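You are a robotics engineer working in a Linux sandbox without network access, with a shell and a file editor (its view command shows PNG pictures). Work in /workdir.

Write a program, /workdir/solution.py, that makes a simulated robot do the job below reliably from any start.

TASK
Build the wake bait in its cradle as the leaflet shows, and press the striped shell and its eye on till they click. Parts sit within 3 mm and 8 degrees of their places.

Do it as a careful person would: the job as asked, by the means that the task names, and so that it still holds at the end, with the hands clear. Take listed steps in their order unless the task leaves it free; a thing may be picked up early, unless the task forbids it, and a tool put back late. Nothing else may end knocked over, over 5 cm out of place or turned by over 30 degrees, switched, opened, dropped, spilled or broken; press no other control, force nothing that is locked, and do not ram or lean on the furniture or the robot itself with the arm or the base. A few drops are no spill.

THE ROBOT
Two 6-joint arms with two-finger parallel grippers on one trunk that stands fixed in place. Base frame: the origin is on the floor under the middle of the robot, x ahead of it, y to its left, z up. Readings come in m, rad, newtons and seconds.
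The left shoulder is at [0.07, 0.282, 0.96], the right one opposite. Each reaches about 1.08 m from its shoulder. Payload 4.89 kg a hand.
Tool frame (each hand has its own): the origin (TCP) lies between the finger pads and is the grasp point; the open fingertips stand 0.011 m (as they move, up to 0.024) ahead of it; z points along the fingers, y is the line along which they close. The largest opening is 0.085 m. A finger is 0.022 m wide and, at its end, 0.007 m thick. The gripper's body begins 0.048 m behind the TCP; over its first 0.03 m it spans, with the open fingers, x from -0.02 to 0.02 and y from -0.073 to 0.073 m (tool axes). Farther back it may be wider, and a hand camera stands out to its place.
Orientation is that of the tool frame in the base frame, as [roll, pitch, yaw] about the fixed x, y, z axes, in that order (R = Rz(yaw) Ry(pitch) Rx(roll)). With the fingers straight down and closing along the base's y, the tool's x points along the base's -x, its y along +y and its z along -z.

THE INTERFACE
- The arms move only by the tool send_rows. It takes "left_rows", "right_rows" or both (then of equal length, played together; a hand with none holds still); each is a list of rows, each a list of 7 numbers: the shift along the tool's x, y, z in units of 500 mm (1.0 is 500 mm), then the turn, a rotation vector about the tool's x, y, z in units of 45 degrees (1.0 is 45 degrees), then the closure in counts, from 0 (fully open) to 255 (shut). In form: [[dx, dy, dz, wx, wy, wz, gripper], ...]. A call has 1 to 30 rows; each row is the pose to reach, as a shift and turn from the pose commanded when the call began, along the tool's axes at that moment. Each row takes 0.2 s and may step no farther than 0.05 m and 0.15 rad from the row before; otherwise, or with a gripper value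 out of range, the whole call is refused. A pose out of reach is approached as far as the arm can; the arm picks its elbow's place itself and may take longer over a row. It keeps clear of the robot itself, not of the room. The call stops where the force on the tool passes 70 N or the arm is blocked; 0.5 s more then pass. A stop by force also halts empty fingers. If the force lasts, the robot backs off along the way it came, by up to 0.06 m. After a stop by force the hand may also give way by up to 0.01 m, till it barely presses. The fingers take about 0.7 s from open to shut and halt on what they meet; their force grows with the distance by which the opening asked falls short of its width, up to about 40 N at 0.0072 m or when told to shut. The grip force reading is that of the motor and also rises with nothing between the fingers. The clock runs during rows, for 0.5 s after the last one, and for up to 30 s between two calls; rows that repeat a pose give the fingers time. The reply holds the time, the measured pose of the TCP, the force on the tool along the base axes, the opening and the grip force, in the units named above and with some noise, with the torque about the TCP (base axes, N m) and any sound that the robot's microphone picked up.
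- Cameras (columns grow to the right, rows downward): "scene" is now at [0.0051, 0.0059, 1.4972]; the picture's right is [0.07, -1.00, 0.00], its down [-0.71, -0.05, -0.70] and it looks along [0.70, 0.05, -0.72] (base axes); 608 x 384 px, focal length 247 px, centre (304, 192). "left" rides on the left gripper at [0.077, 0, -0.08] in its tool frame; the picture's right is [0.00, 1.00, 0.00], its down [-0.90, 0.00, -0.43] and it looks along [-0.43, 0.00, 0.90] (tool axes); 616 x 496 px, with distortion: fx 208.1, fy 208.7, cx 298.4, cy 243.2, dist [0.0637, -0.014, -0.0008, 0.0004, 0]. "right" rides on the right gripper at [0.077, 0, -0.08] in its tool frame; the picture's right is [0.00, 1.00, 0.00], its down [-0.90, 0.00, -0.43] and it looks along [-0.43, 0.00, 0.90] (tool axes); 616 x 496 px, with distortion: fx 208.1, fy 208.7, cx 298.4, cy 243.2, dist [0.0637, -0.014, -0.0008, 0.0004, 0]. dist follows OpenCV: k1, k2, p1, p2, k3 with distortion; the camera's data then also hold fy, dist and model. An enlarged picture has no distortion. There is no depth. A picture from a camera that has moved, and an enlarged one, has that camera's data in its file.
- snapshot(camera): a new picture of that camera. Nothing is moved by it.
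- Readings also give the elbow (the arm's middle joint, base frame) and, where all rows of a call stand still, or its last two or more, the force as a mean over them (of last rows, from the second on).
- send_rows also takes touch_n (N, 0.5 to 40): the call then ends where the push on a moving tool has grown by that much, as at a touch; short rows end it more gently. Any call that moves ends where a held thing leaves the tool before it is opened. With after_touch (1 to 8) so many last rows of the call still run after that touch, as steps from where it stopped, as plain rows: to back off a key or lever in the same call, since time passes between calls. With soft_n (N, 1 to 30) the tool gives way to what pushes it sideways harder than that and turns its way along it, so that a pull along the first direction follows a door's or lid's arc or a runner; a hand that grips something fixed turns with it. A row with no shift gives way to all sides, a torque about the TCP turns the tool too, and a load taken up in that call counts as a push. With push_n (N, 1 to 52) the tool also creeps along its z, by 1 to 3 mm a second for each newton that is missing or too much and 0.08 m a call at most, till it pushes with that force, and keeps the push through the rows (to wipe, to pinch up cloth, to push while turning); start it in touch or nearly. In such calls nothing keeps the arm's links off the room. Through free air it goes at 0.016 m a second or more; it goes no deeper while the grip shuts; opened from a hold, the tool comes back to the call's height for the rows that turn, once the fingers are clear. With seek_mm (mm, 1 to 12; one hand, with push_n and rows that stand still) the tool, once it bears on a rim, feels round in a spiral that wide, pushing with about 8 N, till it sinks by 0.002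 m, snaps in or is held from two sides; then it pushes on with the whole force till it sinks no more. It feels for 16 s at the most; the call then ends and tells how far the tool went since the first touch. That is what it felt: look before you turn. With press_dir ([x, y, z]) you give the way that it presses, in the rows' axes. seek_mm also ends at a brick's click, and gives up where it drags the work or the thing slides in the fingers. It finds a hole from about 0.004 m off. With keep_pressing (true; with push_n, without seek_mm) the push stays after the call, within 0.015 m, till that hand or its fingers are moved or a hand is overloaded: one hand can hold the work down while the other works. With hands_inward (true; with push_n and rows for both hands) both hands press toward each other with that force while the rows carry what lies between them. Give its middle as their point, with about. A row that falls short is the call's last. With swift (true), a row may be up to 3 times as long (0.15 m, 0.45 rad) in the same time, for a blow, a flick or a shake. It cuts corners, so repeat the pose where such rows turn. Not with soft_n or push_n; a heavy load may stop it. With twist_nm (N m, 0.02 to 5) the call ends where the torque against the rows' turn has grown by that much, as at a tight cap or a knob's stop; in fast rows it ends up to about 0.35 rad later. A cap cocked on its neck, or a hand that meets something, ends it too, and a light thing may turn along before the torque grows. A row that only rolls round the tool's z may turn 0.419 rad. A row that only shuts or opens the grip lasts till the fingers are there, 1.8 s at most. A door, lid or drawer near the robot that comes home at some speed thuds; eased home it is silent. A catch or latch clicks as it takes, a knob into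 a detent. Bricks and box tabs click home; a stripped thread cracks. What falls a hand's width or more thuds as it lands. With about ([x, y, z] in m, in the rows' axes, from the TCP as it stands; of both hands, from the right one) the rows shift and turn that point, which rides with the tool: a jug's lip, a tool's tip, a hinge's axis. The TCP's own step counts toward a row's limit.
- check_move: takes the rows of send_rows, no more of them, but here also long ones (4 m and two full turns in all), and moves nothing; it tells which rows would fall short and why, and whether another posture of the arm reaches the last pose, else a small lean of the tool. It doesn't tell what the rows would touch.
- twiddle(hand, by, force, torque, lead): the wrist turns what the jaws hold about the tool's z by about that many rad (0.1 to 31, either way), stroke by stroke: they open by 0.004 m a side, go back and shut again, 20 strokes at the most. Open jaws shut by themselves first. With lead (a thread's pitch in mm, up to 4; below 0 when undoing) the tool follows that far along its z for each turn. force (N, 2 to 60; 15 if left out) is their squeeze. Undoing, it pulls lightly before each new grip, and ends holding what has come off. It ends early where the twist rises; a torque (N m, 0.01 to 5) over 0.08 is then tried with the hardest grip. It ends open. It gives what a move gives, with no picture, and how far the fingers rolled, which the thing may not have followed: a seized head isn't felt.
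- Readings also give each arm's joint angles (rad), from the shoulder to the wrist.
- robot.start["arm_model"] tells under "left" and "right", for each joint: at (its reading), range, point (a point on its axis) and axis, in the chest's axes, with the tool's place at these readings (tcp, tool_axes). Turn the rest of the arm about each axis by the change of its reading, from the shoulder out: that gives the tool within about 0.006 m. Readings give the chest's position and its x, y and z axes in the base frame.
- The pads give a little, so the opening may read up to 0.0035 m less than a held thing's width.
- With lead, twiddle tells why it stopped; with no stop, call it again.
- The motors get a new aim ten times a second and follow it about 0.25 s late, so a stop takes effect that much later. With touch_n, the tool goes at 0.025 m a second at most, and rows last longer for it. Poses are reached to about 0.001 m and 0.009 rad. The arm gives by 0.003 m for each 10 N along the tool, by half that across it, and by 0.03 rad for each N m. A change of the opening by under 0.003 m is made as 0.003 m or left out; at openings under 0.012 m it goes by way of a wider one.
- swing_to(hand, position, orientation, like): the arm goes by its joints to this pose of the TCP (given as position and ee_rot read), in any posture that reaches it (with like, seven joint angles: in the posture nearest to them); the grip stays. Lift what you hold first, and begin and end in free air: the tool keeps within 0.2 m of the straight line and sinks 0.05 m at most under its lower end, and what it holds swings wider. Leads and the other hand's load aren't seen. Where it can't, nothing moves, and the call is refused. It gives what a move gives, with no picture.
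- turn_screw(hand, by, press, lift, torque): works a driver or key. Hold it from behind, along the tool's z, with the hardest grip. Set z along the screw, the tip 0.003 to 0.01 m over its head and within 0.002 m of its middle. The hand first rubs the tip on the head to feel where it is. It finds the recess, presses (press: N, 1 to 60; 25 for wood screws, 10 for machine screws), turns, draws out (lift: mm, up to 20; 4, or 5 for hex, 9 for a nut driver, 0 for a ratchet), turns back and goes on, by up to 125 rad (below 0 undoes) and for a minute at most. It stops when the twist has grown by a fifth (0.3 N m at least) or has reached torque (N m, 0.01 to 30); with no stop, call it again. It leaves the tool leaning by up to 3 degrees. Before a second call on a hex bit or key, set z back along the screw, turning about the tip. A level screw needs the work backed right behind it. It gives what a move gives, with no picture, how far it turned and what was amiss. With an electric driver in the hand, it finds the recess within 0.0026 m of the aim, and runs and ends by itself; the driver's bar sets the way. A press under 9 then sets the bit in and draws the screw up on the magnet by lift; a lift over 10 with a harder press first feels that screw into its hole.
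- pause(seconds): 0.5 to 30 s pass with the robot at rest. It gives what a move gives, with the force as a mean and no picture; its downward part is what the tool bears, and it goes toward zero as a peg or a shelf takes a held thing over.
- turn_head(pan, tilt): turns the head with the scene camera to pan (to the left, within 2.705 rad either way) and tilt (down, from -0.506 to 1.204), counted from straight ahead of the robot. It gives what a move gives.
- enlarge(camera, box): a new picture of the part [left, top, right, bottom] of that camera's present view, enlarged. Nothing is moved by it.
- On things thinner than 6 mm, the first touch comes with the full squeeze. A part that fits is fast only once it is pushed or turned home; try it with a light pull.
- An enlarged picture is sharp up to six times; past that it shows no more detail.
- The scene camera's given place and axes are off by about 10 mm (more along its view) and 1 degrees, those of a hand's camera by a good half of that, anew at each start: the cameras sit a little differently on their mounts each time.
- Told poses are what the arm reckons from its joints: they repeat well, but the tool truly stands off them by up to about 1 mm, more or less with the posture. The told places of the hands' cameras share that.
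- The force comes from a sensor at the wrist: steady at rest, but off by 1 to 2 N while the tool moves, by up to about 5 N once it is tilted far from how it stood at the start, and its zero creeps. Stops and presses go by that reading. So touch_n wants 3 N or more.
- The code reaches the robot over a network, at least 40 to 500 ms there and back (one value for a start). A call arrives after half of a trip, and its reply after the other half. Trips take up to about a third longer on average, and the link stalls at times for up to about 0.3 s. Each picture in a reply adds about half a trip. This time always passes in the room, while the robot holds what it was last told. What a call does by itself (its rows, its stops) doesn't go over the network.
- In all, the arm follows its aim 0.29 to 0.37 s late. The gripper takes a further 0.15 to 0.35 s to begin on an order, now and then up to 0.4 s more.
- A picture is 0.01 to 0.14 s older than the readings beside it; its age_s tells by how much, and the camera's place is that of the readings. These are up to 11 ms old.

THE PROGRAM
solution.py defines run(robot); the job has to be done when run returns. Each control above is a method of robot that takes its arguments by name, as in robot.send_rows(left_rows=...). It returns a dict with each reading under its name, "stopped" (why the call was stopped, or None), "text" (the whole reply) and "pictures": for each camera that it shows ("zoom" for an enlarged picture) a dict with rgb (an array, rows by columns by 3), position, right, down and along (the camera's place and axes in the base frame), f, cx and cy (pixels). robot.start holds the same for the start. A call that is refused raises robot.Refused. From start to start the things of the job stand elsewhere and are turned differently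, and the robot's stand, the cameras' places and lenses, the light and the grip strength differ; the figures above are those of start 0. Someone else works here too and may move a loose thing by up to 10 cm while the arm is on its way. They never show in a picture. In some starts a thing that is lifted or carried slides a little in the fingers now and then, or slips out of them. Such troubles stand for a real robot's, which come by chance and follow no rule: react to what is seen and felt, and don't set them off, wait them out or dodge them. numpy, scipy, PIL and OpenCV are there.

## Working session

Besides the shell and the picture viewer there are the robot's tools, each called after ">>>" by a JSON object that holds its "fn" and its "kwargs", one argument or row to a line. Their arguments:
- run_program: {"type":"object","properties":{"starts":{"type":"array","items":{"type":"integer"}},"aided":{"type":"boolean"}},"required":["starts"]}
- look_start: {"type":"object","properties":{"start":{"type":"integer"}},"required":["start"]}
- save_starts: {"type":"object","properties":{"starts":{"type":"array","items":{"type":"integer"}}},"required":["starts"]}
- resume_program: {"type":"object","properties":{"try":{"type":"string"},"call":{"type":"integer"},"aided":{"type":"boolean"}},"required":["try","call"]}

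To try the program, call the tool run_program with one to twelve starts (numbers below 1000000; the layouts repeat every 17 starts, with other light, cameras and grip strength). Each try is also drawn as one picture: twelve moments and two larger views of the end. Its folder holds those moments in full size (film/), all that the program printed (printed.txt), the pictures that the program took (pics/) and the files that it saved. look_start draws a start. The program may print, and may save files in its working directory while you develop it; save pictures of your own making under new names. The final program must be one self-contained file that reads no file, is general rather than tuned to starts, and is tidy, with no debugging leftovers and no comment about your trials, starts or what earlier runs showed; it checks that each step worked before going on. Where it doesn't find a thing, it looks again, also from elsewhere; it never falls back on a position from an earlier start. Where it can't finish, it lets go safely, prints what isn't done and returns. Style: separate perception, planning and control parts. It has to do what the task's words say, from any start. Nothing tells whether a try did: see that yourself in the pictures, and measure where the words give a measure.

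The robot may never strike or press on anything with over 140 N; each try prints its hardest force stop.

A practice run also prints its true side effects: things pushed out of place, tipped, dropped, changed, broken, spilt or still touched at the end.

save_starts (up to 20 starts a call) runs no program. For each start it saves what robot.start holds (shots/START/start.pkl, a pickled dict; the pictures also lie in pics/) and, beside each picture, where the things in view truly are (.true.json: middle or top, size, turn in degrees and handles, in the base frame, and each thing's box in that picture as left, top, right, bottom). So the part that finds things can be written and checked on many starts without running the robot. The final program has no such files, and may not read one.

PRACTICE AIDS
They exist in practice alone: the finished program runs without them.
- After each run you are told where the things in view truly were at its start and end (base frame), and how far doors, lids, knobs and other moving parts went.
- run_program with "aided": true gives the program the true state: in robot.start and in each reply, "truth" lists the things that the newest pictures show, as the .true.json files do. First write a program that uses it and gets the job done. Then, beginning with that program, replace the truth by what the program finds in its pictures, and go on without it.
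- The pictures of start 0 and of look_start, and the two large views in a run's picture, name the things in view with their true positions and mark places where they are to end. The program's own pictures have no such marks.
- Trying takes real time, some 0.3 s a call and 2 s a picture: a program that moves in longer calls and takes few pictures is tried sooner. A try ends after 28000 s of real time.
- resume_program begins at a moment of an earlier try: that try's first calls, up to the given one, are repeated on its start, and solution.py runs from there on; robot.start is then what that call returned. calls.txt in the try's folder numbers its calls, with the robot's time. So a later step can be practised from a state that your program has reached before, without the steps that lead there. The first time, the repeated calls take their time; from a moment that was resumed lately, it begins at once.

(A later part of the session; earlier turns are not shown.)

```bash
cd /workdir; cat src/55_grips.py src/58_routes.py
```

```text
# ======================================================================================
# Planning: grips
# ======================================================================================

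@dataclass
class Pinch:
    """Two facing patches of a part that the pads can bear on. Measures are in millimetres and degrees."""
    frames: np.ndarray      # poses in the part's frame: the origin between the patches, y from one to the other
    width: float
    patch: tuple            # its bounds along the frame's x and z
    enough: float           # the share of the patch that makes a sure grip
    leans: range            # of the fingers about y; at 0 they point along -z
    cost: float = 0.0
    span: float = 0.0       # what the open pads have to pass, where that is more than the width


def shell_pinches(patch, enough):
    return [Pinch(shift(x * MM) @ turn(X, roll) @ spins(2), 2 * np.interp(x * MM, *STATIONS.T[:2]) / MM, ((-6, 6), patch), enough,
                  range(-30, 31, 6), 0.025 * abs(x + 8) + 6 * abs(roll))
            for x in (-22, -8, 6, 20) for roll in (0, -0.06, 0.06)]


HALF, ROUND = range(-90, 91, 10), range(-180, 180, 10)
ENDWISE = turn(X, [np.pi / 2, -np.pi / 2])
PINCHES = {
    POCKETED: shell_pinches((-8, 0), 0.9),
    STRIPED: shell_pinches((1.5, 7), 0.7),
    SLUG: [Pinch(spins(1), 11, ((-1.5, 1.5), (-8, 8)), 0.33, HALF), Pinch(ENDWISE[:1], 18, ((-3, 3), (-3, 3)), 0.8, range(1), 0.5)],
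    HANGER: [Pinch(spins(24), 10, ((-1.5, 1.5), (-8, 8)), 0.33, HALF), Pinch(ENDWISE[:1], 18, ((-3, 3), (-3, 3)), 0.8, ROUND, 0.5),
             Pinch(shift(24 * MM) @ ENDWISE[:1], 1.6, ((-4, 4), (-4, 4)), 0.75, ROUND, 0.5),
             Pinch(shift(12 * MM) @ spins(4)[1:2], 34, ((-1.5, 1.5), (-2.5, 2.5)), 0.9, ROUND, 1)],
    BALL: [Pinch(spins(1), 14, ((-1.5, 1.5), (-1.5, 1.5)), 1, range(1))],
    EYE: [Pinch(spins(1), 14, ((-1.5, 1.5), (-2.5, 3)), 0.6, ROUND), Pinch(shift(z=-4.4 * MM)[None], 4.8, ((-1, 1), (-2.1, 1.9)), 0.5, ROUND, 0.3, 14),
          Pinch(ENDWISE, 13, ((-2, 2), (-2, 2)), 1, range(1), 1)],
    LIP: [Pinch(shift(y=-11 * MM) @ spins(4)[1::2], 3, ((-9, 9), (-15, 15)), 0.36, HALF),
          Pinch(shift(y=-14 * MM) @ ENDWISE @ turn(Y, np.pi / 2), 35, ((-4, 4), (-1.5, 1.5)), 0.5, HALF, 1),
          Pinch(shift(y=15 * MM) @ ENDWISE @ turn(Y, np.pi / 2), 15, ((-7, 7), (-1.5, 1.5)), 0.5, HALF, 1)],
}


@dataclass(eq=False)
class Grips:
    """Tool poses in a part's frame, each with the width held, the width to be passed, and a cost."""
    tools: np.ndarray
    widths: np.ndarray
    spans: np.ndarray
    costs: np.ndarray


@functools.lru_cache(maxsize=None)
def grips_of(shape):
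    """All the ways to lay the pads on a shape so that they bear on a patch and snag nothing else of it."""
    sideways = (0, -3, 3, -6, 6, *range(-20, -7, 2), *range(8, 21, 2))
    pads = corners(sideways, (0,), range(-14, 13)) * MM

    def covered(points, margin):
        return (abs(points[:, 0] - pads[:, :1]) < 11 * MM + margin) & (points[:, 2] < pads[:, 2:] + margin)

    rows = []
    for pinch in PINCHES[shape]:
        patch = corners(np.linspace(*pinch.patch[0], 9), (0,), np.linspace(*pinch.patch[1], 21)) * MM
        for lean in np.radians(pinch.leans):
            upright = turn(Y, lean) @ DOWN
            seen = apply(inv(upright), patch)
            share = covered(seen, -MM).mean(1) / pinch.enough
            beside = abs(pads[:, 0] - seen[:, 0].mean())
            costs = pinch.cost + 3 * ramp(share, 1, 0.5) ** 1.5 + 0.1 * share + 35 * beside
            for frame in pinch.frames @ upright:
                bulk = apply(inv(frame), shape.bulk)
                jutting = bulk[abs(bulk[:, 1]) > (pinch.width / 2 + 1.2) * MM]
                good = (share > 0.55) & (pads[:, 2] < seen[:, 2].max() + 3.5 * MM) & ~covered(jutting, 0.6 * MM).any(1)
                tools = frame @ pose(pads[good] - tip_reach(pinch.width * MM) * Z)
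                rows.append((tools, *(np.full(good.sum(), size * MM) for size in (pinch.width, max(pinch.width, pinch.span))),
                             costs[good] + 0.4 * covered(jutting, 1.8 * MM).any(1)[good]))
    return Grips(*map(np.concatenate, zip(*rows)))


@dataclass
class Stance:
    """A hand at a part: the poses of both, and how far the pads are apart when shut and when opened."""
    tool: np.ndarray
    part: np.ndarray
    width: float
    opening: float


def cheaper(*options):
    """The first of the cheapest among some pairs of a cost and a result."""
    return min(options, key=lambda option: option[0])


def best_of(bounds, evaluate, limit=500):
    """The cheapest (cost, result) of an evaluation whose costs never lie under the bounds."""
    best = np.inf, None
    for i in np.argsort(bounds)[:limit]:
        if bounds[i] + 0.03 >= best[0]:
            break
        best = cheaper(best, evaluate(i))
    return best


def tightness(gap, least, ample):
    """A cost that grows from 0 at an ample gap to 1 at the least one, and is infinite beyond."""
    return np.where(gap < least, np.inf, ramp(gap, ample, least) ** 2)


class Stances:
    """What it costs one hand to hold a part at a given place, for each of some grips.

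    Spares are the amounts by which the pads may open. The part may be held higher by up to the drop.
    Tool poses near the shunned ones cost more.
    """

    STEEPEST = 0.76

    def __init__(self, kin, terrain, shape, at, grips, spares, drop=0.0, shunned=()):
        self.kin, self.terrain, self.grips, self.spares = kin, terrain, grips, spares
        parts = at @ SYMMETRIES[shape]
        self.rows, columns = np.nonzero(-grips.tools[:, :3, 2] @ parts[:, 2, :3].T > np.cos(self.STEEPEST))
        tools = parts[columns] @ grips.tools[self.rows]
        tips = apply(tools, fingertips(grips.widths[self.rows], grips.spans[self.rows] + min(spares)))
        height = tips[..., 2].min(1) - terrain.floor
        lift = np.clip(1.8 * MM - height, 0, drop)
        raised = pose(lift[:, None] * Z)
        self.tools, self.parts = raised @ tools, raised @ parts[columns]
        room = np.minimum(kin.room(self.tools), kin.room(shift(z=0.035) @ self.tools))
        lean, camera_low = angle_between(tools[:, :3, 2], -Z), (-tools[:, 2, 0]).clip(0)
        self.costs = (1.5 * lean ** 2 + 0.3 * lean + 2 * camera_low ** 2 + 3 * abs(tools[:, 2, 1]) * (shape is not BALL) + 150 * lift
                      + 0.6 * tightness(room, 2 * MM, 20 * MM) + 0.6 * tightness(height + lift, 0.6 * MM, 2.2 * MM))
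        for tool in shunned:
            self.costs += 1.5 * (distance(tools, tool) < 0.03) * ramp(np.linalg.norm(tools - tool, axis=(1, 2)), 0.9, 0.2)
        possible = np.isfinite(self.costs)
        crowding = 2 * tightness(terrain.gap(tips[possible] + lift[possible, None, None] * Z).min(1), 0.4 * MM, 5 * MM)
        self.bounds = np.full(len(grips.costs), np.inf)
        np.minimum.at(self.bounds, self.rows[possible], self.costs[possible] + crowding)
        self.best = functools.lru_cache(maxsize=None)(self.best)

    def best(self, grip):
        """The cost of a grip with the whole hand taken into account, and its best stance."""
        options, best = np.flatnonzero((self.rows == grip) & np.isfinite(self.costs)), (np.inf, None)
        for spare in self.spares if len(options) else ():
            width, opening = self.grips.widths[grip], self.grips.spans[grip] + spare
            gaps = self.terrain.clearance(self.kin, self.tools[options], opening, opening - width)
            costs = self.costs[options] + 2 * tightness(gaps, 0.4 * MM, 5 * MM) + 100 * (max(self.spares) - spare)
            if costs.min() < best[0]:
                i = options[costs.argmin()]
                best = costs.min(), Stance(self.tools[i], self.parts[i], width, opening)
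        return best


# ======================================================================================
# Planning: how a part gets to its seat
# ======================================================================================

TAKING_SPARES, LEAVING_SPARES = (11 * MM, 6 * MM), (4 * MM,)
HANDOVER_SPARE, BACK_OFF = 10 * MM, 60 * MM
HANDOVER_COST, DETOUR_COST = 2.5, 1.5


@dataclass
class Route:
    """Which hand takes a part and how; then how it puts it in or passes it on. With neither, it sets it aside."""
    hand: int
    pick: Stance = None
    put: Stance = None
    handover: tuple = None      # the stances of the giving and the taking hand in the part's frame


@dataclass
class Load:
    """A part in a hand: its pose in the tool's frame, its width between the pads, and the tries made to put it in."""
    shape: Shape
    held: np.ndarray
    width: float
    tries: int = 0


class InHand:
    """Stands in for the stances at the start of a route when the part is held already."""

    def __init__(self, load):
        self.grips = Grips(inv(load.held)[None], np.array([load.width]), np.array([load.width]), np.zeros(1))
        self.bounds = np.zeros(1)

    def best(self, grip):
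        return 0.0, None


def box_gap(first, second, relative):
    """A lower bound on the distance between two boxes, for poses of the second in the frame of the first."""
    def one_way(own, other, at):
        middle = at[..., :3, :3] @ other.mean(0) + place(at) - own.mean(0)
        return (abs(middle) - abs(at[..., :3, :3]) @ np.ptp(other, axis=0) / 2 - np.ptp(own, axis=0) / 2).max(-1)

    return np.maximum(one_way(first, second, relative), one_way(second, first, inv(relative)))


def plan_meeting(kins, homes, terrain, board, grips):
    """A pose for a part, over the board if it can be, at which both hands reach their grips (the left one first)."""
    turns = pairs(tilts([(angle, round(22 * np.sin(angle))) for angle in np.arange(1, 11) * np.pi / 11]), spins(24))
    for x in np.arange(board[0, 3] - 0.08, 0.5, -0.05):
        parts = pairs(pose(corners((x,), (0, -0.12, 0.12), board[2, 3] + np.array([0.12, 0.19, 0.26]))), turns)
        left, right = parts @ grips[0], parts @ grips[1]
        poses = [(kin, tools @ shift(z=-back)) for back in (BACK_OFF, 0) for kin, tools in zip(kins, (left, right))]
        costs = (tightness(np.min([kin.room(tools) for kin, tools in poses], 0), 9 * MM, 30 * MM) + 4 * parts[:, 2, 3]
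                 + np.maximum(left[:, 2, 2], right[:, 2, 2]) + 0.6 * (left[:, 1, 2] - right[:, 1, 2]) + abs(parts[:, 1, 3]))
        for batch in cheapest(costs):
            for i in batch[np.min([terrain.clearance(kin, tools[batch], FULL_OPENING) for kin, tools in poses], 0) > 15 * MM]:
                if all(kin.room(kin.between(home, tools[i], 0.02, 0.06)).min() > 5 * MM for home, (kin, tools) in zip(homes, poses)):
                    return parts[i]
    raise Trouble("the hands cannot meet")


class Planner:
    """Plans for the two arms on the bench as it is known."""

    def __init__(self, kins, homes, bench):
        self.kins, self.homes, self.bench = kins, homes, bench
        self.shunned, self.known = [], (None, None)

    def terrain(self, floor=None, without=None):
        heights = self.bench.heights(without)
        if floor is not None:
            return Terrain(self.bench.grid, heights, floor)
        if not np.array_equal(heights, self.known[0]):
            self.known = heights, Terrain(self.bench.grid, heights, self.bench.table - 0.01)
        return self.known[1]

    def picks(self, part, without):
        terrain, grips = self.terrain(self.bench.floor_under(part), without), grips_of(part.shape)
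        return {hand: Stances(kin, terrain, part.shape, part.pose, grips, TAKING_SPARES, 0, self.shunned)
                for hand, kin in enumerate(self.kins)}

    def from_bench(self, part, step):
        """The cost and the best route for a loose part."""
        starts = self.picks(part, part)
        best = self.onward(starts, step, part)
        cost, lift = cheaper(*(best_of(start.bounds + start.grips.costs, lambda i: (
            start.best(i)[0] + start.grips.costs[i], Route(hand, start.best(i)[1]))) for hand, start in starts.items()))
        if cost + DETOUR_COST + 0.5 < best[0]:
            load = Load(part.shape, inv(lift.pick.tool) @ lift.pick.part, lift.pick.width)
            best = cheaper(best, (cost + self.detour(lift.hand, lift.pick.tool, load, step, part), lift))
        return best

    def from_hand(self, hand, tool, load, step):
        """The best route for a part that is held."""
        best = self.onward({hand: InHand(load)}, step)
        if best[0] > DETOUR_COST + 0.5:
            best = cheaper((self.detour(hand, tool, load, step), Route(hand)), best)
        return best[1]

    def detour(self, hand, tool, load, step, part=None):
        """What it costs to set a part down in the open and to take it from there."""
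        stance = self.aside(hand, tool, load, part)
        if stance is None:
            return np.inf
        return DETOUR_COST + min(self.onward(self.picks(Fit(load.shape, stance.part, 1), part), step, part)[0], 12)

    def onward(self, starts, step, part=None):
        terrain = self.terrain(self.bench.lure[2, 3] + step.floor, part)
        best = np.inf, None

        @functools.lru_cache(maxsize=None)
        def puts(hand, grips):
            return Stances(self.kins[hand], terrain, step.shape, self.bench.seat(step), grips, LEAVING_SPARES, step.drop, self.shunned)

        for hand, start in starts.items():
            end, costs = puts(hand, start.grips), start.grips.costs
            direct = best_of(costs + start.bounds + end.bounds, lambda i: (
                costs[i] + start.best(i)[0] + end.best(i)[0], Route(hand, start.best(i)[1], end.best(i)[1])))
            best = cheaper(best, direct)
        for hand, start in starts.items():
            if best[0] > HANDOVER_COST + 1 + (start.bounds + start.grips.costs).min():
                best = cheaper(best, self.passed_on(hand, start, puts(1 - hand, grips_of(step.shape)), step.shape))
        return best

    def passed_on(self, hand, start, end, shape):
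        """The best route in which one hand passes the part to the other."""
        grips = end.grips
        chosen = np.argsort(grips.costs + end.bounds)[:120]
        end_costs = np.array([grips.costs[i] + end.best(i)[0] for i in chosen])
        chosen, end_costs = chosen[np.isfinite(end_costs)], end_costs[np.isfinite(end_costs)]
        if not len(chosen):
            return np.inf, None
        symmetries = SYMMETRIES[shape][np.arange(len(SYMMETRIES[shape])) % 6 < 2]
        takers, end_costs = pairs(symmetries, grips.tools[chosen]), np.tile(end_costs, len(symmetries))
        width = grips.widths[chosen[0]]
        taking = Stance(None, np.eye(4), width, grips.spans[chosen[0]] + HANDOVER_SPARE)
        taker_hulls = hand_hulls(width, taking.opening)

        def fitting(i, boxes):
            """For each taking grip, its cost beside giving grip i, judged by the first boxes of both hands."""
            relative = inv(start.grips.tools[i]) @ takers
            costs = np.where(relative[:, 2, 2] < 0.3, end_costs - 0.3 * (1 - relative[:, 2, 2]) + 0.6, np.inf)
            hulls = hand_hulls(start.grips.widths[i], start.grips.widths[i] + HANDOVER_SPARE)
            for a, b in itertools.product(range(boxes), repeat=2):
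                open_ = np.isfinite(costs)
                gap = box_gap(hulls[a], taker_hulls[b], relative[open_])
                costs[open_] += 1.5 * tightness(gap, 0.7 * MM, 4 * MM) if a == b == 0 else tightness(gap, 4 * MM, 8 * MM)
            return costs

        def evaluate(i):
            costs = HANDOVER_COST + start.grips.costs[i] + start.best(i)[0] + fitting(i, 4)
            giving = Stance(start.grips.tools[i], np.eye(4), start.grips.widths[i], start.grips.widths[i] + HANDOVER_SPARE)
            return costs.min(), Route(hand, start.best(i)[1], handover=(giving, replace(taking, tool=takers[costs.argmin()])))

        bounds = HANDOVER_COST + start.grips.costs + start.bounds
        bounds[np.argsort(bounds)[1200:]] = np.inf
        for i in np.flatnonzero(np.isfinite(bounds)):
            bounds[i] += fitting(i, 1).min()
        return best_of(bounds, evaluate)

    def meeting(self, route):
        """The stances of the giving and the taking hand in the air."""
        grips = [stance.tool for stance in route.handover][::1 - 2 * route.hand]
        part = plan_meeting(self.kins, self.homes, self.terrain(), self.bench.board, grips)
        return [replace(stance, tool=part @ stance.tool, part=part) for stance in route.handover]

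    def lookout(self, hand, step, stance):
        """Where a hand waits over the lure so that its camera sees both the part and its seat."""
        hover = shift(z=step.entry + 15 * MM) @ stance.tool
        if step.shape not in SHELLS:
            return hover
        tools = pose(np.outer((0.06, -0.06, 0.04, -0.04), self.bench.lure[:3, 1]) + 0.015 * Z) @ hover
        kin = self.kins[hand]
        gaps = np.minimum(kin.room(tools), self.terrain().clearance(kin, tools, stance.opening))
        return tools[np.argmax(np.minimum(gaps, 12 * MM))]

    def openness(self, points, without):
        """How far points lie from the nearest thing on the board, or from its edge."""
        bare = abs(self.bench.heights(without) - self.bench.board[2, 3]) < MM
        return cv2.distanceTransform(bare.astype(np.uint8), cv2.DIST_L2, 5)[self.bench.grid.index(points)] * self.bench.grid.cell

    def aside(self, hand, tool, load, without=None):
        """The stance in which a hand sets its load down on a clear spot of the board, or None."""
        kin, board, opening = self.kins[hand], self.bench.board, load.width + 6 * MM
        if angle_between(tool[:3, 2], -Z) > Stances.STEEPEST + 0.05:
            tool = swing(tool[:3, 2], -Z) @ tool
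        tool, bulk = pose(rot=tool[:3, :3]), apply(load.held, load.shape.bulk)
        depth = min(apply(tool, bulk)[:, 2].min(), apply(tool, fingertips(load.width, opening))[:, 2].min())
        spots = apply(board, corners(np.linspace(-0.15, 0.15, 21), np.linspace(-0.255, 0.255, 35), (-depth,)))
        tools = pairs(pose(spots), spins(16) @ tool)
        parts = tools @ load.held
        upright = np.max([each.room(pose(place(parts) + 0.06 * Z) @ DOWN) for each in self.kins], 0)
        costs = (3 * tightness(self.openness(apply(tools, bulk[::len(bulk) // 25]), without).min(1), 5 * MM, 40 * MM)
                 + tightness(kin.room(shift(z=0.04) @ tools), 3 * MM, 20 * MM) + 2 * ramp(upright, 0.025, -0.02)
                 + distance(parts, board))
        for shunned in self.shunned:
            costs += 2 * ramp(distance(tools, shunned), 0.1, 0.02)
        terrain = self.terrain(board[2, 3], without)
        for batch in cheapest(costs):
            for i in batch[terrain.clearance(kin, tools[batch], opening) > 4 * MM]:
                return Stance(tools[i], parts[i], load.width, opening)
        return None

    def rake(self, part):
        """The cost, and the hand, its stance behind a part that is too far, and the pull that draws it nearer."""
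        floor, bulk, best = self.bench.floor_under(part), apply(part.pose, part.shape.bulk), (np.inf, None)
        opening = 0.07 if part.shape in SHELLS else 0.0
        with_part, without_part = self.terrain(floor), self.terrain(floor, part)
        pulls = pairs(level(part.pose) @ spins(24), pose(np.outer([0.02, 0.03, 0.04, 0.05], X)))
        moves = place(pulls) - place(part.pose)
        room_left = self.openness(bulk[::4] + moves[:, None], part).min(1)
        pull_costs = (2 * tightness(room_left, 3 * MM, 25 * MM) + 30 * (0.05 - np.linalg.norm(moves, axis=1))
                      + 4 * abs(unit(moves) @ part.pose[:3, 0]) * (opening > 0))
        leans = pairs(turn(Y, np.radians(np.arange(15, 56, 5))), spins(2) @ DOWN)
        for (hand, kin), pull, move, cost in ((arm, *each) for arm in enumerate(self.kins) for each in zip(pulls, moves, pull_costs)):
            nearing = unit(move) @ unit((kin.base - place(part.pose)) * [1, 1, 0])
            if nearing < 0.6 or cost >= best[0]:
                continue
            tools = pose(rot=pull[:3, :3]) @ leans
            tips = apply(tools, fingertips(opening, opening))
            low = tips[np.arange(len(tips)), tips[..., 2].argmin(1)]
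            along = np.outer(low @ unit(move), unit(move))
            far_side = place(part.pose) + unit(move) * ((bulk - place(part.pose)) @ unit(move)).min()
            tools = pose(np.c_[(far_side - along)[:, :2], floor + 3 * MM - low[:, 2]]) @ tools
            tools = pairs(pose(np.outer(np.arange(4, 30, 3) * -MM, unit(move))), tools)
            costs = cost + 1 - nearing + tightness(kin.room(shift(z=0.03) @ tools), 2 * MM, 15 * MM) + angle_between(tools[:, :3, 2], -Z)
            for batch in cheapest(costs):
                gaps = with_part.clearance(kin, tools[batch], opening)
                for i, gap in zip(batch[gaps > 3 * MM], gaps[gaps > 3 * MM]):
                    way = move + unit(move) * gap
                    if costs[i] < best[0] and without_part.clearance(kin, pose(np.linspace(0, way, 6)) @ tools[i], opening).min() > 2 * MM:
                        best = costs[i], (hand, Stance(tools[i], part.pose, opening, opening), way)
        return best

    def pressing(self, point):
        """The hand, and the pose in which its shut fingertips stand on a point."""
        tools = pose(point) @ pairs(tilts(((0.1, 8), (0.2, 8), (0.3, 8))), spins(12) @ DOWN @ shift(z=-tip_reach(0)))
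        costs = np.array([tightness(kin.room(shift(z=0.03) @ tools), 2 * MM, 15 * MM) + 6 * angle_between(tools[:, :3, 2], -Z)
                          - 0.1 * kin.room(tools) + 0.3 * abs(tools[:, :3, 1] @ self.bench.lure[:3, 0]) for kin in self.kins])
        hand, i = np.unravel_index(costs.argmin(), costs.shape)
        if not np.isfinite(costs.min()):
            raise Trouble("the lure is out of reach")
        return hand, tools[i]
```

```bash
cd /workdir; cat src/70_arm.py src/80_crew.py src/82_survey.py
```

```text
# ======================================================================================
# Control: one arm
# ======================================================================================

class Slip(Trouble):
    """What a hand held has left it."""

    def __init__(self, arm):
        super().__init__(f"a part slipped out of the {arm.side} hand")
        self.arm = arm


class Arm:
    """One arm with its gripper and camera."""

    SHIFT_GRAIN, TURN_GRAIN = MM, np.radians(0.5)       # the arm takes its aims in steps of this size

    def __init__(self, robot, side):
        self.robot, self.side = robot, side
        model, chest = robot.start["arm_model"][side], np.array(robot.start["chest position"])
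        self.kin = Kinematics(model, chest)
        self.camera = HandCamera(robot.start["pictures"][side], pose(model["tcp"] + chest, np.transpose(model["tool_axes"])))
        self.home = pose([0.42, np.sign(self.kin.base[1]) * 0.45, 1.08]) @ DOWN
        self.closure, self.load, self.clicks = 0, None, 0
        self.drift = np.eye(4)      # from the tool's pose as read to its pose as the last picture tells it
        self.read(robot.start)

    @property
    def tool(self):
        return self.reading @ self.drift

    def read(self, reply):
        rot = Rotation.from_euler("xyz", reply[f"{self.side}_ee_rot"]).as_matrix()
        self.reading, self.opening = pose(reply[f"{self.side}_position"], rot), reply[f"{self.side}_gripper_width"]

    def call(self, control, **arguments):
        try:
            reply = getattr(self.robot, control)(**arguments)
        except self.robot.Refused as refusal:
            raise Trouble(str(refusal)) from refusal
        self.clicks += "snap" in str(reply.get("heard"))
        return reply

    def play(self, poses, **options):
        """Send tool poses as rows; returns whether the call ended at a touch."""
        steps = self.drift @ inv(self.tool) @ np.asarray(poses) @ inv(self.drift)
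        rows = np.c_[place(steps) / 0.5, rotvec(steps) / (np.pi / 4), np.full(len(steps), self.closure)]
        reply = self.call("send_rows", **{f"{self.side}_rows": rows.tolist()}, **options)
        self.read(reply)
        stopped = reply["stopped"] or ""
        if "left the tool" in stopped:
            raise Slip(self)
        if stopped and "as was asked" not in stopped:
            raise Surprise(f"the {self.side} hand was stopped: {stopped}")
        return bool(stopped)

    def follow(self, poses):
        """Follow a path through free air and come to rest at its end."""
        for part in np.array_split([*poses, poses[-1]], len(poses) // 24 + 1):
            self.play(part)
            if distance(self.tool, part[-1]) > 8 * MM:
                raise Trouble(f"the {self.side} hand fell short of its way")

    def glide(self, goal, step=0.012):
        """Go straight to a pose. Out of a push the hand lags behind its aim, so it may take more than one call."""
        for _ in range(4):
            self.play([*self.kin.between(self.tool, goal, step, 0.1)[:28], goal])
            if distance(self.tool, goal) < 1.8 * MM:
                return
        raise Trouble(f"the {self.side} hand does not reach its aim")

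    def rise_to(self, height):
        if height > self.tool[2, 3] + MM:
            self.glide(shift(z=height - self.tool[2, 3]) @ self.tool, 0.008)

    @contextlib.contextmanager
    def dipping(self, extra=0.0):
        """Whatever happens meanwhile, the hand afterwards rises straight to its present height, or by some extra more."""
        height = self.tool[2, 3] + extra
        try:
            yield
        finally:
            self.rise_to(height)

    def line_up(self, goal, points):
        """Bring some points of the tool's frame over their places, more finely than the grain of the arm's aims."""
        def miss(tools):
            offsets = apply(tools, points) - apply(goal, points)
            offsets[..., 2] -= offsets[..., 2].mean(-1, keepdims=True)
            return np.hypot(np.sqrt((offsets ** 2).sum(-1).mean(-1)), 0.015 * np.linalg.norm(rotvec(tools @ inv(goal)), axis=-1))

        for _ in range(4):
            turns = np.round(rotvec(goal @ inv(self.tool)) / self.TURN_GRAIN) + corners(*[range(-2, 3)] * 3)
            rot = (turn(turns * self.TURN_GRAIN) @ self.tool)[:, :3, :3]
            way = apply(goal, points).mean(0) - rot @ points.mean(0) - place(self.tool)
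            options = pose(place(self.tool) + np.round(way / self.SHIFT_GRAIN) * self.SHIFT_GRAIN, rot)
            if miss(self.tool) < miss(options).min() + 0.1 * MM and distance(self.tool, goal) < 2 * MM:
                return
            self.play([options[miss(options).argmin()]] * 2)

    def feel(self, goal, step, newtons=4):
        """Go straight toward a pose until the tool touches something; returns whether it did."""
        poses = [*self.kin.between(self.tool, goal, step, 0.05), goal]
        return any(self.play(part, touch_n=newtons) for part in np.array_split(poses, len(poses) // 31 + 1))

    def lower(self, depth, step):
        return self.feel(shift(z=-depth) @ self.tool, step)

    def push(self, newtons):
        self.play([self.tool] * 6, push_n=newtons)

    def jaws(self, opening):
        closure = int(np.clip(round(255 * (1 - opening / FULL_OPENING)), 0, 255))
        if closure != self.closure:
            self.closure = closure
            self.play([self.tool] * 2)

    def look(self, target, span):
        """A picture of the given width around a point."""
        picture = self.call("enlarge", camera=self.side, box=self.camera.frame(self.tool, target, span))["pictures"]["zoom"]
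        self.drift = inv(self.reading) @ camera_pose(picture) @ inv(self.camera.told_mount)
        return View(picture, self.camera, hand_solids(self.tool, self.opening))


# ======================================================================================
# Control: both arms at the bench
# ======================================================================================

class Crew:
    """The two arms, of which one works while the other waits at home."""

    def __init__(self, arms, bench):
        self.arms, self.bench = arms, bench
        self.planner = Planner([arm.kin for arm in arms], [arm.home for arm in arms], bench)

    def partner(self, arm):
        return self.arms[arm is self.arms[0]]

    def holder(self):
        return next((arm for arm in self.arms if arm.load), None)

    def travel(self, arm, goal, alone=True):
        """Move a hand through free air, by way of its home if there is no other way."""
        other = self.partner(arm)
        if alone:
            self.park(other)
        load = apply(arm.load.held, arm.load.shape.bulk[::3]) if arm.load else np.zeros((1, 3))
        path = functools.partial(plan_path, arm.kin, opening=arm.opening, terrain=self.planner.terrain(),
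                                 other=arm_cloud(other.kin, other.tool, other.opening), load=load)
        try:
            poses = path(arm.tool, goal)
        except Trouble:
            poses = np.vstack([path(arm.tool, arm.home), path(arm.home, goal)])
        arm.follow(poses)

    def park(self, arm):
        if distance(arm.tool, arm.home) > 0.02:
            self.travel(arm, arm.home, alone=False)

    def view(self, target, direction, reach, span, arm=None, yaw=None, bearing=0.12):
        """A picture of a point from about this direction and distance, by the arm that is best placed for it."""
        options = []
        for each in [arm] if arm else self.arms:
            tool, cost = plan_view(each.kin, each.camera.mount, each.kin.split(each.tool)[1] if yaw is None else yaw,
                                   target, direction, reach, self.planner.terrain(), bearing)
            cost += 0.8 * (distance(each.tool, each.home) < 0.02) + 2 * max(abs(target[1] - each.kin.base[1]) - 0.45, 0)
            options.append((cost, tool, each))
        _, tool, arm = cheaper(*options)
        if tool is None:
            raise Trouble("no camera can get a view there")
        self.travel(arm, tool)
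        arm.jaws(FULL_OPENING)
        return arm.look(target, span)


# ======================================================================================
# Control: looking
# ======================================================================================

SEEN = 0.4      # the support from which a fit is believed


def sight_cradle(robot):
    """The cradle's rough pose, from the head's camera."""
    rows, columns = robot.start["pictures"]["scene"]["rgb"].shape[:2]
    middle = [columns // 4, rows // 4, 3 * columns // 4, 3 * rows // 4]
    for pan, tilt in ((0, 0.75), (0.35, 0.75), (-0.35, 0.75), (0, 0.5), (0, 1.0)):
        robot.turn_head(pan=pan, tilt=tilt)
        view = View(robot.enlarge(camera="scene", box=middle)["pictures"]["zoom"])
        found = find_large(CRADLE, [view], Grid((0.8, 0), (0.5, 0.7), 4 * MM), USUAL_HEIGHT, 15)
        if found.support > SEEN:
            return level(found.pose)
    raise Trouble("the cradle is not to be seen")


class Surveyor:
    """Takes the pictures that keep the knowledge of the bench up to date."""

    # Azimuth and angle of the camera, yaw of the hand and bearing of the target, for the left arm.
    CALIBRATION_VIEWS = ((0, 0, 0, 0.1), (3.1, 0.6, -0.6, 0.35), (1.9, 0.6, 1.0, 0.3),
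                         (0, 0, 1.6, 0.0), (1.5, 0.4, 2.8, 0.3), (-2.3, 0.5, -1.6, 0.1))
    CLOSE_VIEWS = ((0, 0.15), (2.2, 0.55), (-2.2, 0.55))
    SWEEPS = ((5, 3, 0.3), (7, 4, 0.22))        # pictures along and across the board, and their distance

    def __init__(self, crew):
        self.crew, self.bench = crew, crew.bench

    def cradle_in(self, view):
        return find_large(CRADLE, [view], Grid(place(self.bench.cradle), 0.3, 2 * MM), self.bench.cradle[2, 3], 20)

    def circle_cradle(self, arm):
        """Fits and sightings of the cradle from several sides."""
        bench, side, sightings, mounts = self.bench, np.sign(arm.kin.base[1]), [], []
        found = self.cradle_in(self.crew.view(place(bench.cradle), Z, 0.34, 0.5, arm))
        if found.support > SEEN:
            bench.move_cradle(level(found.pose))
        for azimuth, angle, yaw, bearing in self.CALIBRATION_VIEWS:
            view = self.crew.view(place(bench.cradle), slanted(side * azimuth, angle), 0.27, 0.31, arm, side * yaw, bearing)
            found = self.cradle_in(view)
            sightings.append((found, sighting(view, found.pose)))
            mounts.append(place(inv(arm.reading) @ view.told))
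        arm.camera.told_mount[:3, 3] = np.mean(mounts, 0)
        return sightings

    def calibrate(self):
        """Find the cradle exactly, and with it how each hand's camera sits and sees colours."""
        for _ in range(3):
            seen = [each for arm in self.crew.arms for each in self.circle_cradle(arm)]
            best = max((found for found, _ in seen), key=lambda found: found.support).pose
            sightings = [each for found, each in seen if found.support > 0.55 and found.pose[:3, 0] @ best[:3, 0] > 0.99]
            views = [view for view, *_ in sightings]
            if min(sum(view.lens is arm.camera for view in views) for arm in self.crew.arms) >= 4:
                cradle, scatter = calibrate(sightings, level(best))
                if scatter < 0.6 * MM:
                    self.bench.move_cradle(cradle)
                    ring = corners((-0.14, 0.14), (-0.08, 0.08), (-PLATE_HEIGHT,))[[0, 2, 3, 1]]
                    return self.match_colours(views, apply(cradle, trace(ring, 5 * MM)[0]))
        raise Trouble("the cameras do not agree on where the cradle is")

    @staticmethod
    def match_colours(views, points_on_board):
        for lens in {view.lens for view in views}:
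            lens.board_colour = median_colour([view for view in views if view.lens is lens], points_on_board)

    def find_board(self):
        middle = place(self.bench.cradle) - PLATE_HEIGHT * Z
        views = []
        for arm in self.crew.arms[::-1]:
            views.append(self.crew.view(middle, Z, 0.42, 0.9, arm, bearing=0.3))
            found = find_large(BOARD, views, Grid(middle, 0.6, 5 * MM), middle[2], 1)
            if found.support > SEEN:
                return self.bench.lay_out(shift(z=middle[2] - found.pose[2, 3]) @ level(found.pose))
        raise Trouble("the board is not to be seen")

    def sweep(self, along, across, reach):
        """Overlapping pictures of the board and its surroundings."""
        board = self.bench.board
        spots = [(x, y, 0) for i, y in enumerate(np.linspace(0.29, -0.29, along) * np.sign(board[1, 1]))
                 for x in np.linspace(-0.143, 0.143, across)[::(-1) ** i]]
        views = [self.crew.view(spot, Z, reach, 1.6 * reach) for spot in apply(board, spots)]
        self.match_colours(views, apply(board, corners(np.linspace(-0.16, 0.16, 17), np.linspace(-0.27, 0.27, 28), (0,))))
        return views

    def take_stock(self):
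        """Map the bench afresh and find the loose parts, with a closer sweep if any is missing."""
        for sweep in self.SWEEPS:
            known = [part for part in self.bench.loose if part.support]
            self.find_small_parts(self.map_bench(self.sweep(*sweep)), known)
            self.search_seats()
            if not any(self.bench.missing(step.shape) for step in STEPS):
                break
        self.bench.stale = False

    def find_large_things(self, views):
        bench = self.bench
        grid = Grid(place(bench.board), (0.3, 0.41), 3 * MM)
        on_board = grid.footprint(apply(bench.board, BOARD_EDGE), 0.04)
        plate = find_large(PLATE, views, grid, bench.board[2, 3] + PLATE_HEIGHT, 1, on_board)
        if plate.support > SEEN:
            bench.move_cradle(max(level(plate.pose) @ spins(2), key=lambda at: at[:3, 0] @ bench.cradle[:3, 0]))
        for shape, height in ((POCKETED, SHELL_DEPTH), (STRIPED, 4 * MM)):
            for floor in (0, PLATE_HEIGHT, PLATE_HEIGHT + SHELL_DEPTH) if bench.missing(shape) else ():
                found = find_large(shape, views, grid, bench.board[2, 3] + floor + height, 3 if floor == 0 else 15, on_board)
                if found.support > SEEN:
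                    bench.add(found)
                    break

    def map_bench(self, views):
        """Enter the large things; returns what may be small parts, the likeliest first."""
        bench = self.bench
        bench.loose = []
        self.find_large_things(views)
        bench.furnish(views)
        sheets, ground = [Sheet(view, bench.grid, bench.board[2, 3] + 10 * MM) for view in views], bench.ground()
        hints = [hint for kind in KINDS if any(map(bench.missing, kind)) for hint in
                 candidates(kind, sheets, bench.grid, ground, bench.open_to_search(ground), 4 + 4 * sum(map(bench.missing, kind)))]
        return sorted(hints, key=lambda hint: -hint.likeness)

    def find_small_parts(self, hints, known):
        """Enter the known parts that are still in their places; look closely at whatever else may be one."""
        for hint in hints:
            kind, spot = kind_of(hint.shape), place(hint.pose)
            if any(map(self.bench.missing, kind)) and not self.bench.knows(kind, hint.pose):
                same = [part for part in known if part.shape is hint.shape and distance(part.pose, hint.pose) < 3 * MM]
                self.enter(same[0] if same else self.identify(kind, self.close_views(spot), spot))

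    def search_seats(self):
        """Look whether a small part that is missing has fallen into an open seat."""
        bench = self.bench
        for step in bench.pending() if LOWER_SHELL in bench.built else ():
            if step.shape is bench.pending()[0].shape and step.shape not in SHELLS and bench.missing(step.shape):
                self.enter(self.confirm(step.shape, bench.seat(step), self.close_views(place(bench.seat(step)))))

    def enter(self, part):
        """Enter a part that was found unless it is one too many or known already; returns whether it was."""
        new = part is not None and self.bench.missing(part.shape) and not self.bench.knows([part.shape], part.pose)
        if new:
            self.bench.add(part)
        return new

    def close_views(self, spot, reach=0.2, span=0.11):
        return [self.crew.view(spot, slanted(*direction), reach, span) for direction in self.CLOSE_VIEWS]

    def identify(self, kind, views, spot):
        return close_up(kind, views, spot, self.bench.ground()[self.bench.grid.index(spot)])

    def confirm(self, shape, at, views):
        """The fit of a part if it is about where it is thought to be."""
        found = fit(shape, at, views, (3, 1.5, 0.8), (3, 3, 3, 6, 6, 10), self.bench.blockers())
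        return found if found.support > 0.55 else None

    def find_again(self, part):
        """Look at a part that was handled; if it is not there, the whole bench has to be searched."""
        spot = place(part.pose)
        views = self.close_views(spot, 0.26, 0.32) if part.shape in SHELLS else self.close_views(spot)
        self.bench.loose.remove(part)
        found = self.confirm(part.shape, part.pose, views)
        if found is None and part.shape in SHELLS:
            found = find_large(part.shape, views, Grid(spot, 0.2, 2 * MM), spot[2], 15)
            found = found if found.support > SEEN else None
        self.bench.stale |= not self.enter(found or part.shape not in SHELLS and self.identify(kind_of(part.shape), views, spot) or None)

    def refit_base(self, arm, step):
        """Fit what a part goes into from where the hand is, so that the arm's errors of posture drop out."""
        bench = self.bench
        shape, at = bench.base()
        blockers = bench.blockers(but=UPPER_SHELL if shape is STRIPED else LOWER_SHELL)
        blockers += [(solid, arm.tool @ arm.load.held) for solid in arm.load.shape.solids]
        view = arm.look(place(bench.seat(step)), 0.24 if step.shape in SHELLS else 0.11)
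        found = fit(shape, at, [view], (4, 2, 1, 0.6), (3, 3, 0.8, 0.5 if shape is CRADLE else 2.5, 0.5, 2), blockers, at)
        if found.support > SEEN and step.shape is EYE:
            view = arm.look(apply(found.pose, SOCKET), 0.05)
            found = fit(EYE_SOCKET, found.pose, [view], (1.2, 0.6), (1.5, 1.5, 0.2, 0.2, 0.1, 0.1), blockers, at)
        if found.support < SEEN:
            raise Surprise(f"the {shape.name} is not where it was")
        bench.move_base(found.pose)

    def sits(self, step, at, views):
        """Whether the views show a part in its seat."""
        bench = self.bench
        found = fit(step.shape, at, views, (2, 1, 0.6), (1.5, 1.5, 2, 3, 3, 5), bench.blockers(but=step), bench.lure)
        if step is LOWER_SHELL and found.support > SEEN and bench.seated(step, found.pose):
            bench.lure = found.pose
        return found.support > SEEN and bench.seated(step, found.pose)

    def inspect(self):
        """Before the lure is shut, look whether all its parts are still in their seats."""
        bench = self.bench
        views = self.close_views(place(bench.lure), 0.22, 0.24)
        for step in list(bench.built):
            if not self.sits(step, bench.seat(step), views) and step is not LOWER_SHELL:
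                bench.built.remove(step)
                bench.add(Fit(step.shape, bench.seat(step), 0))
```

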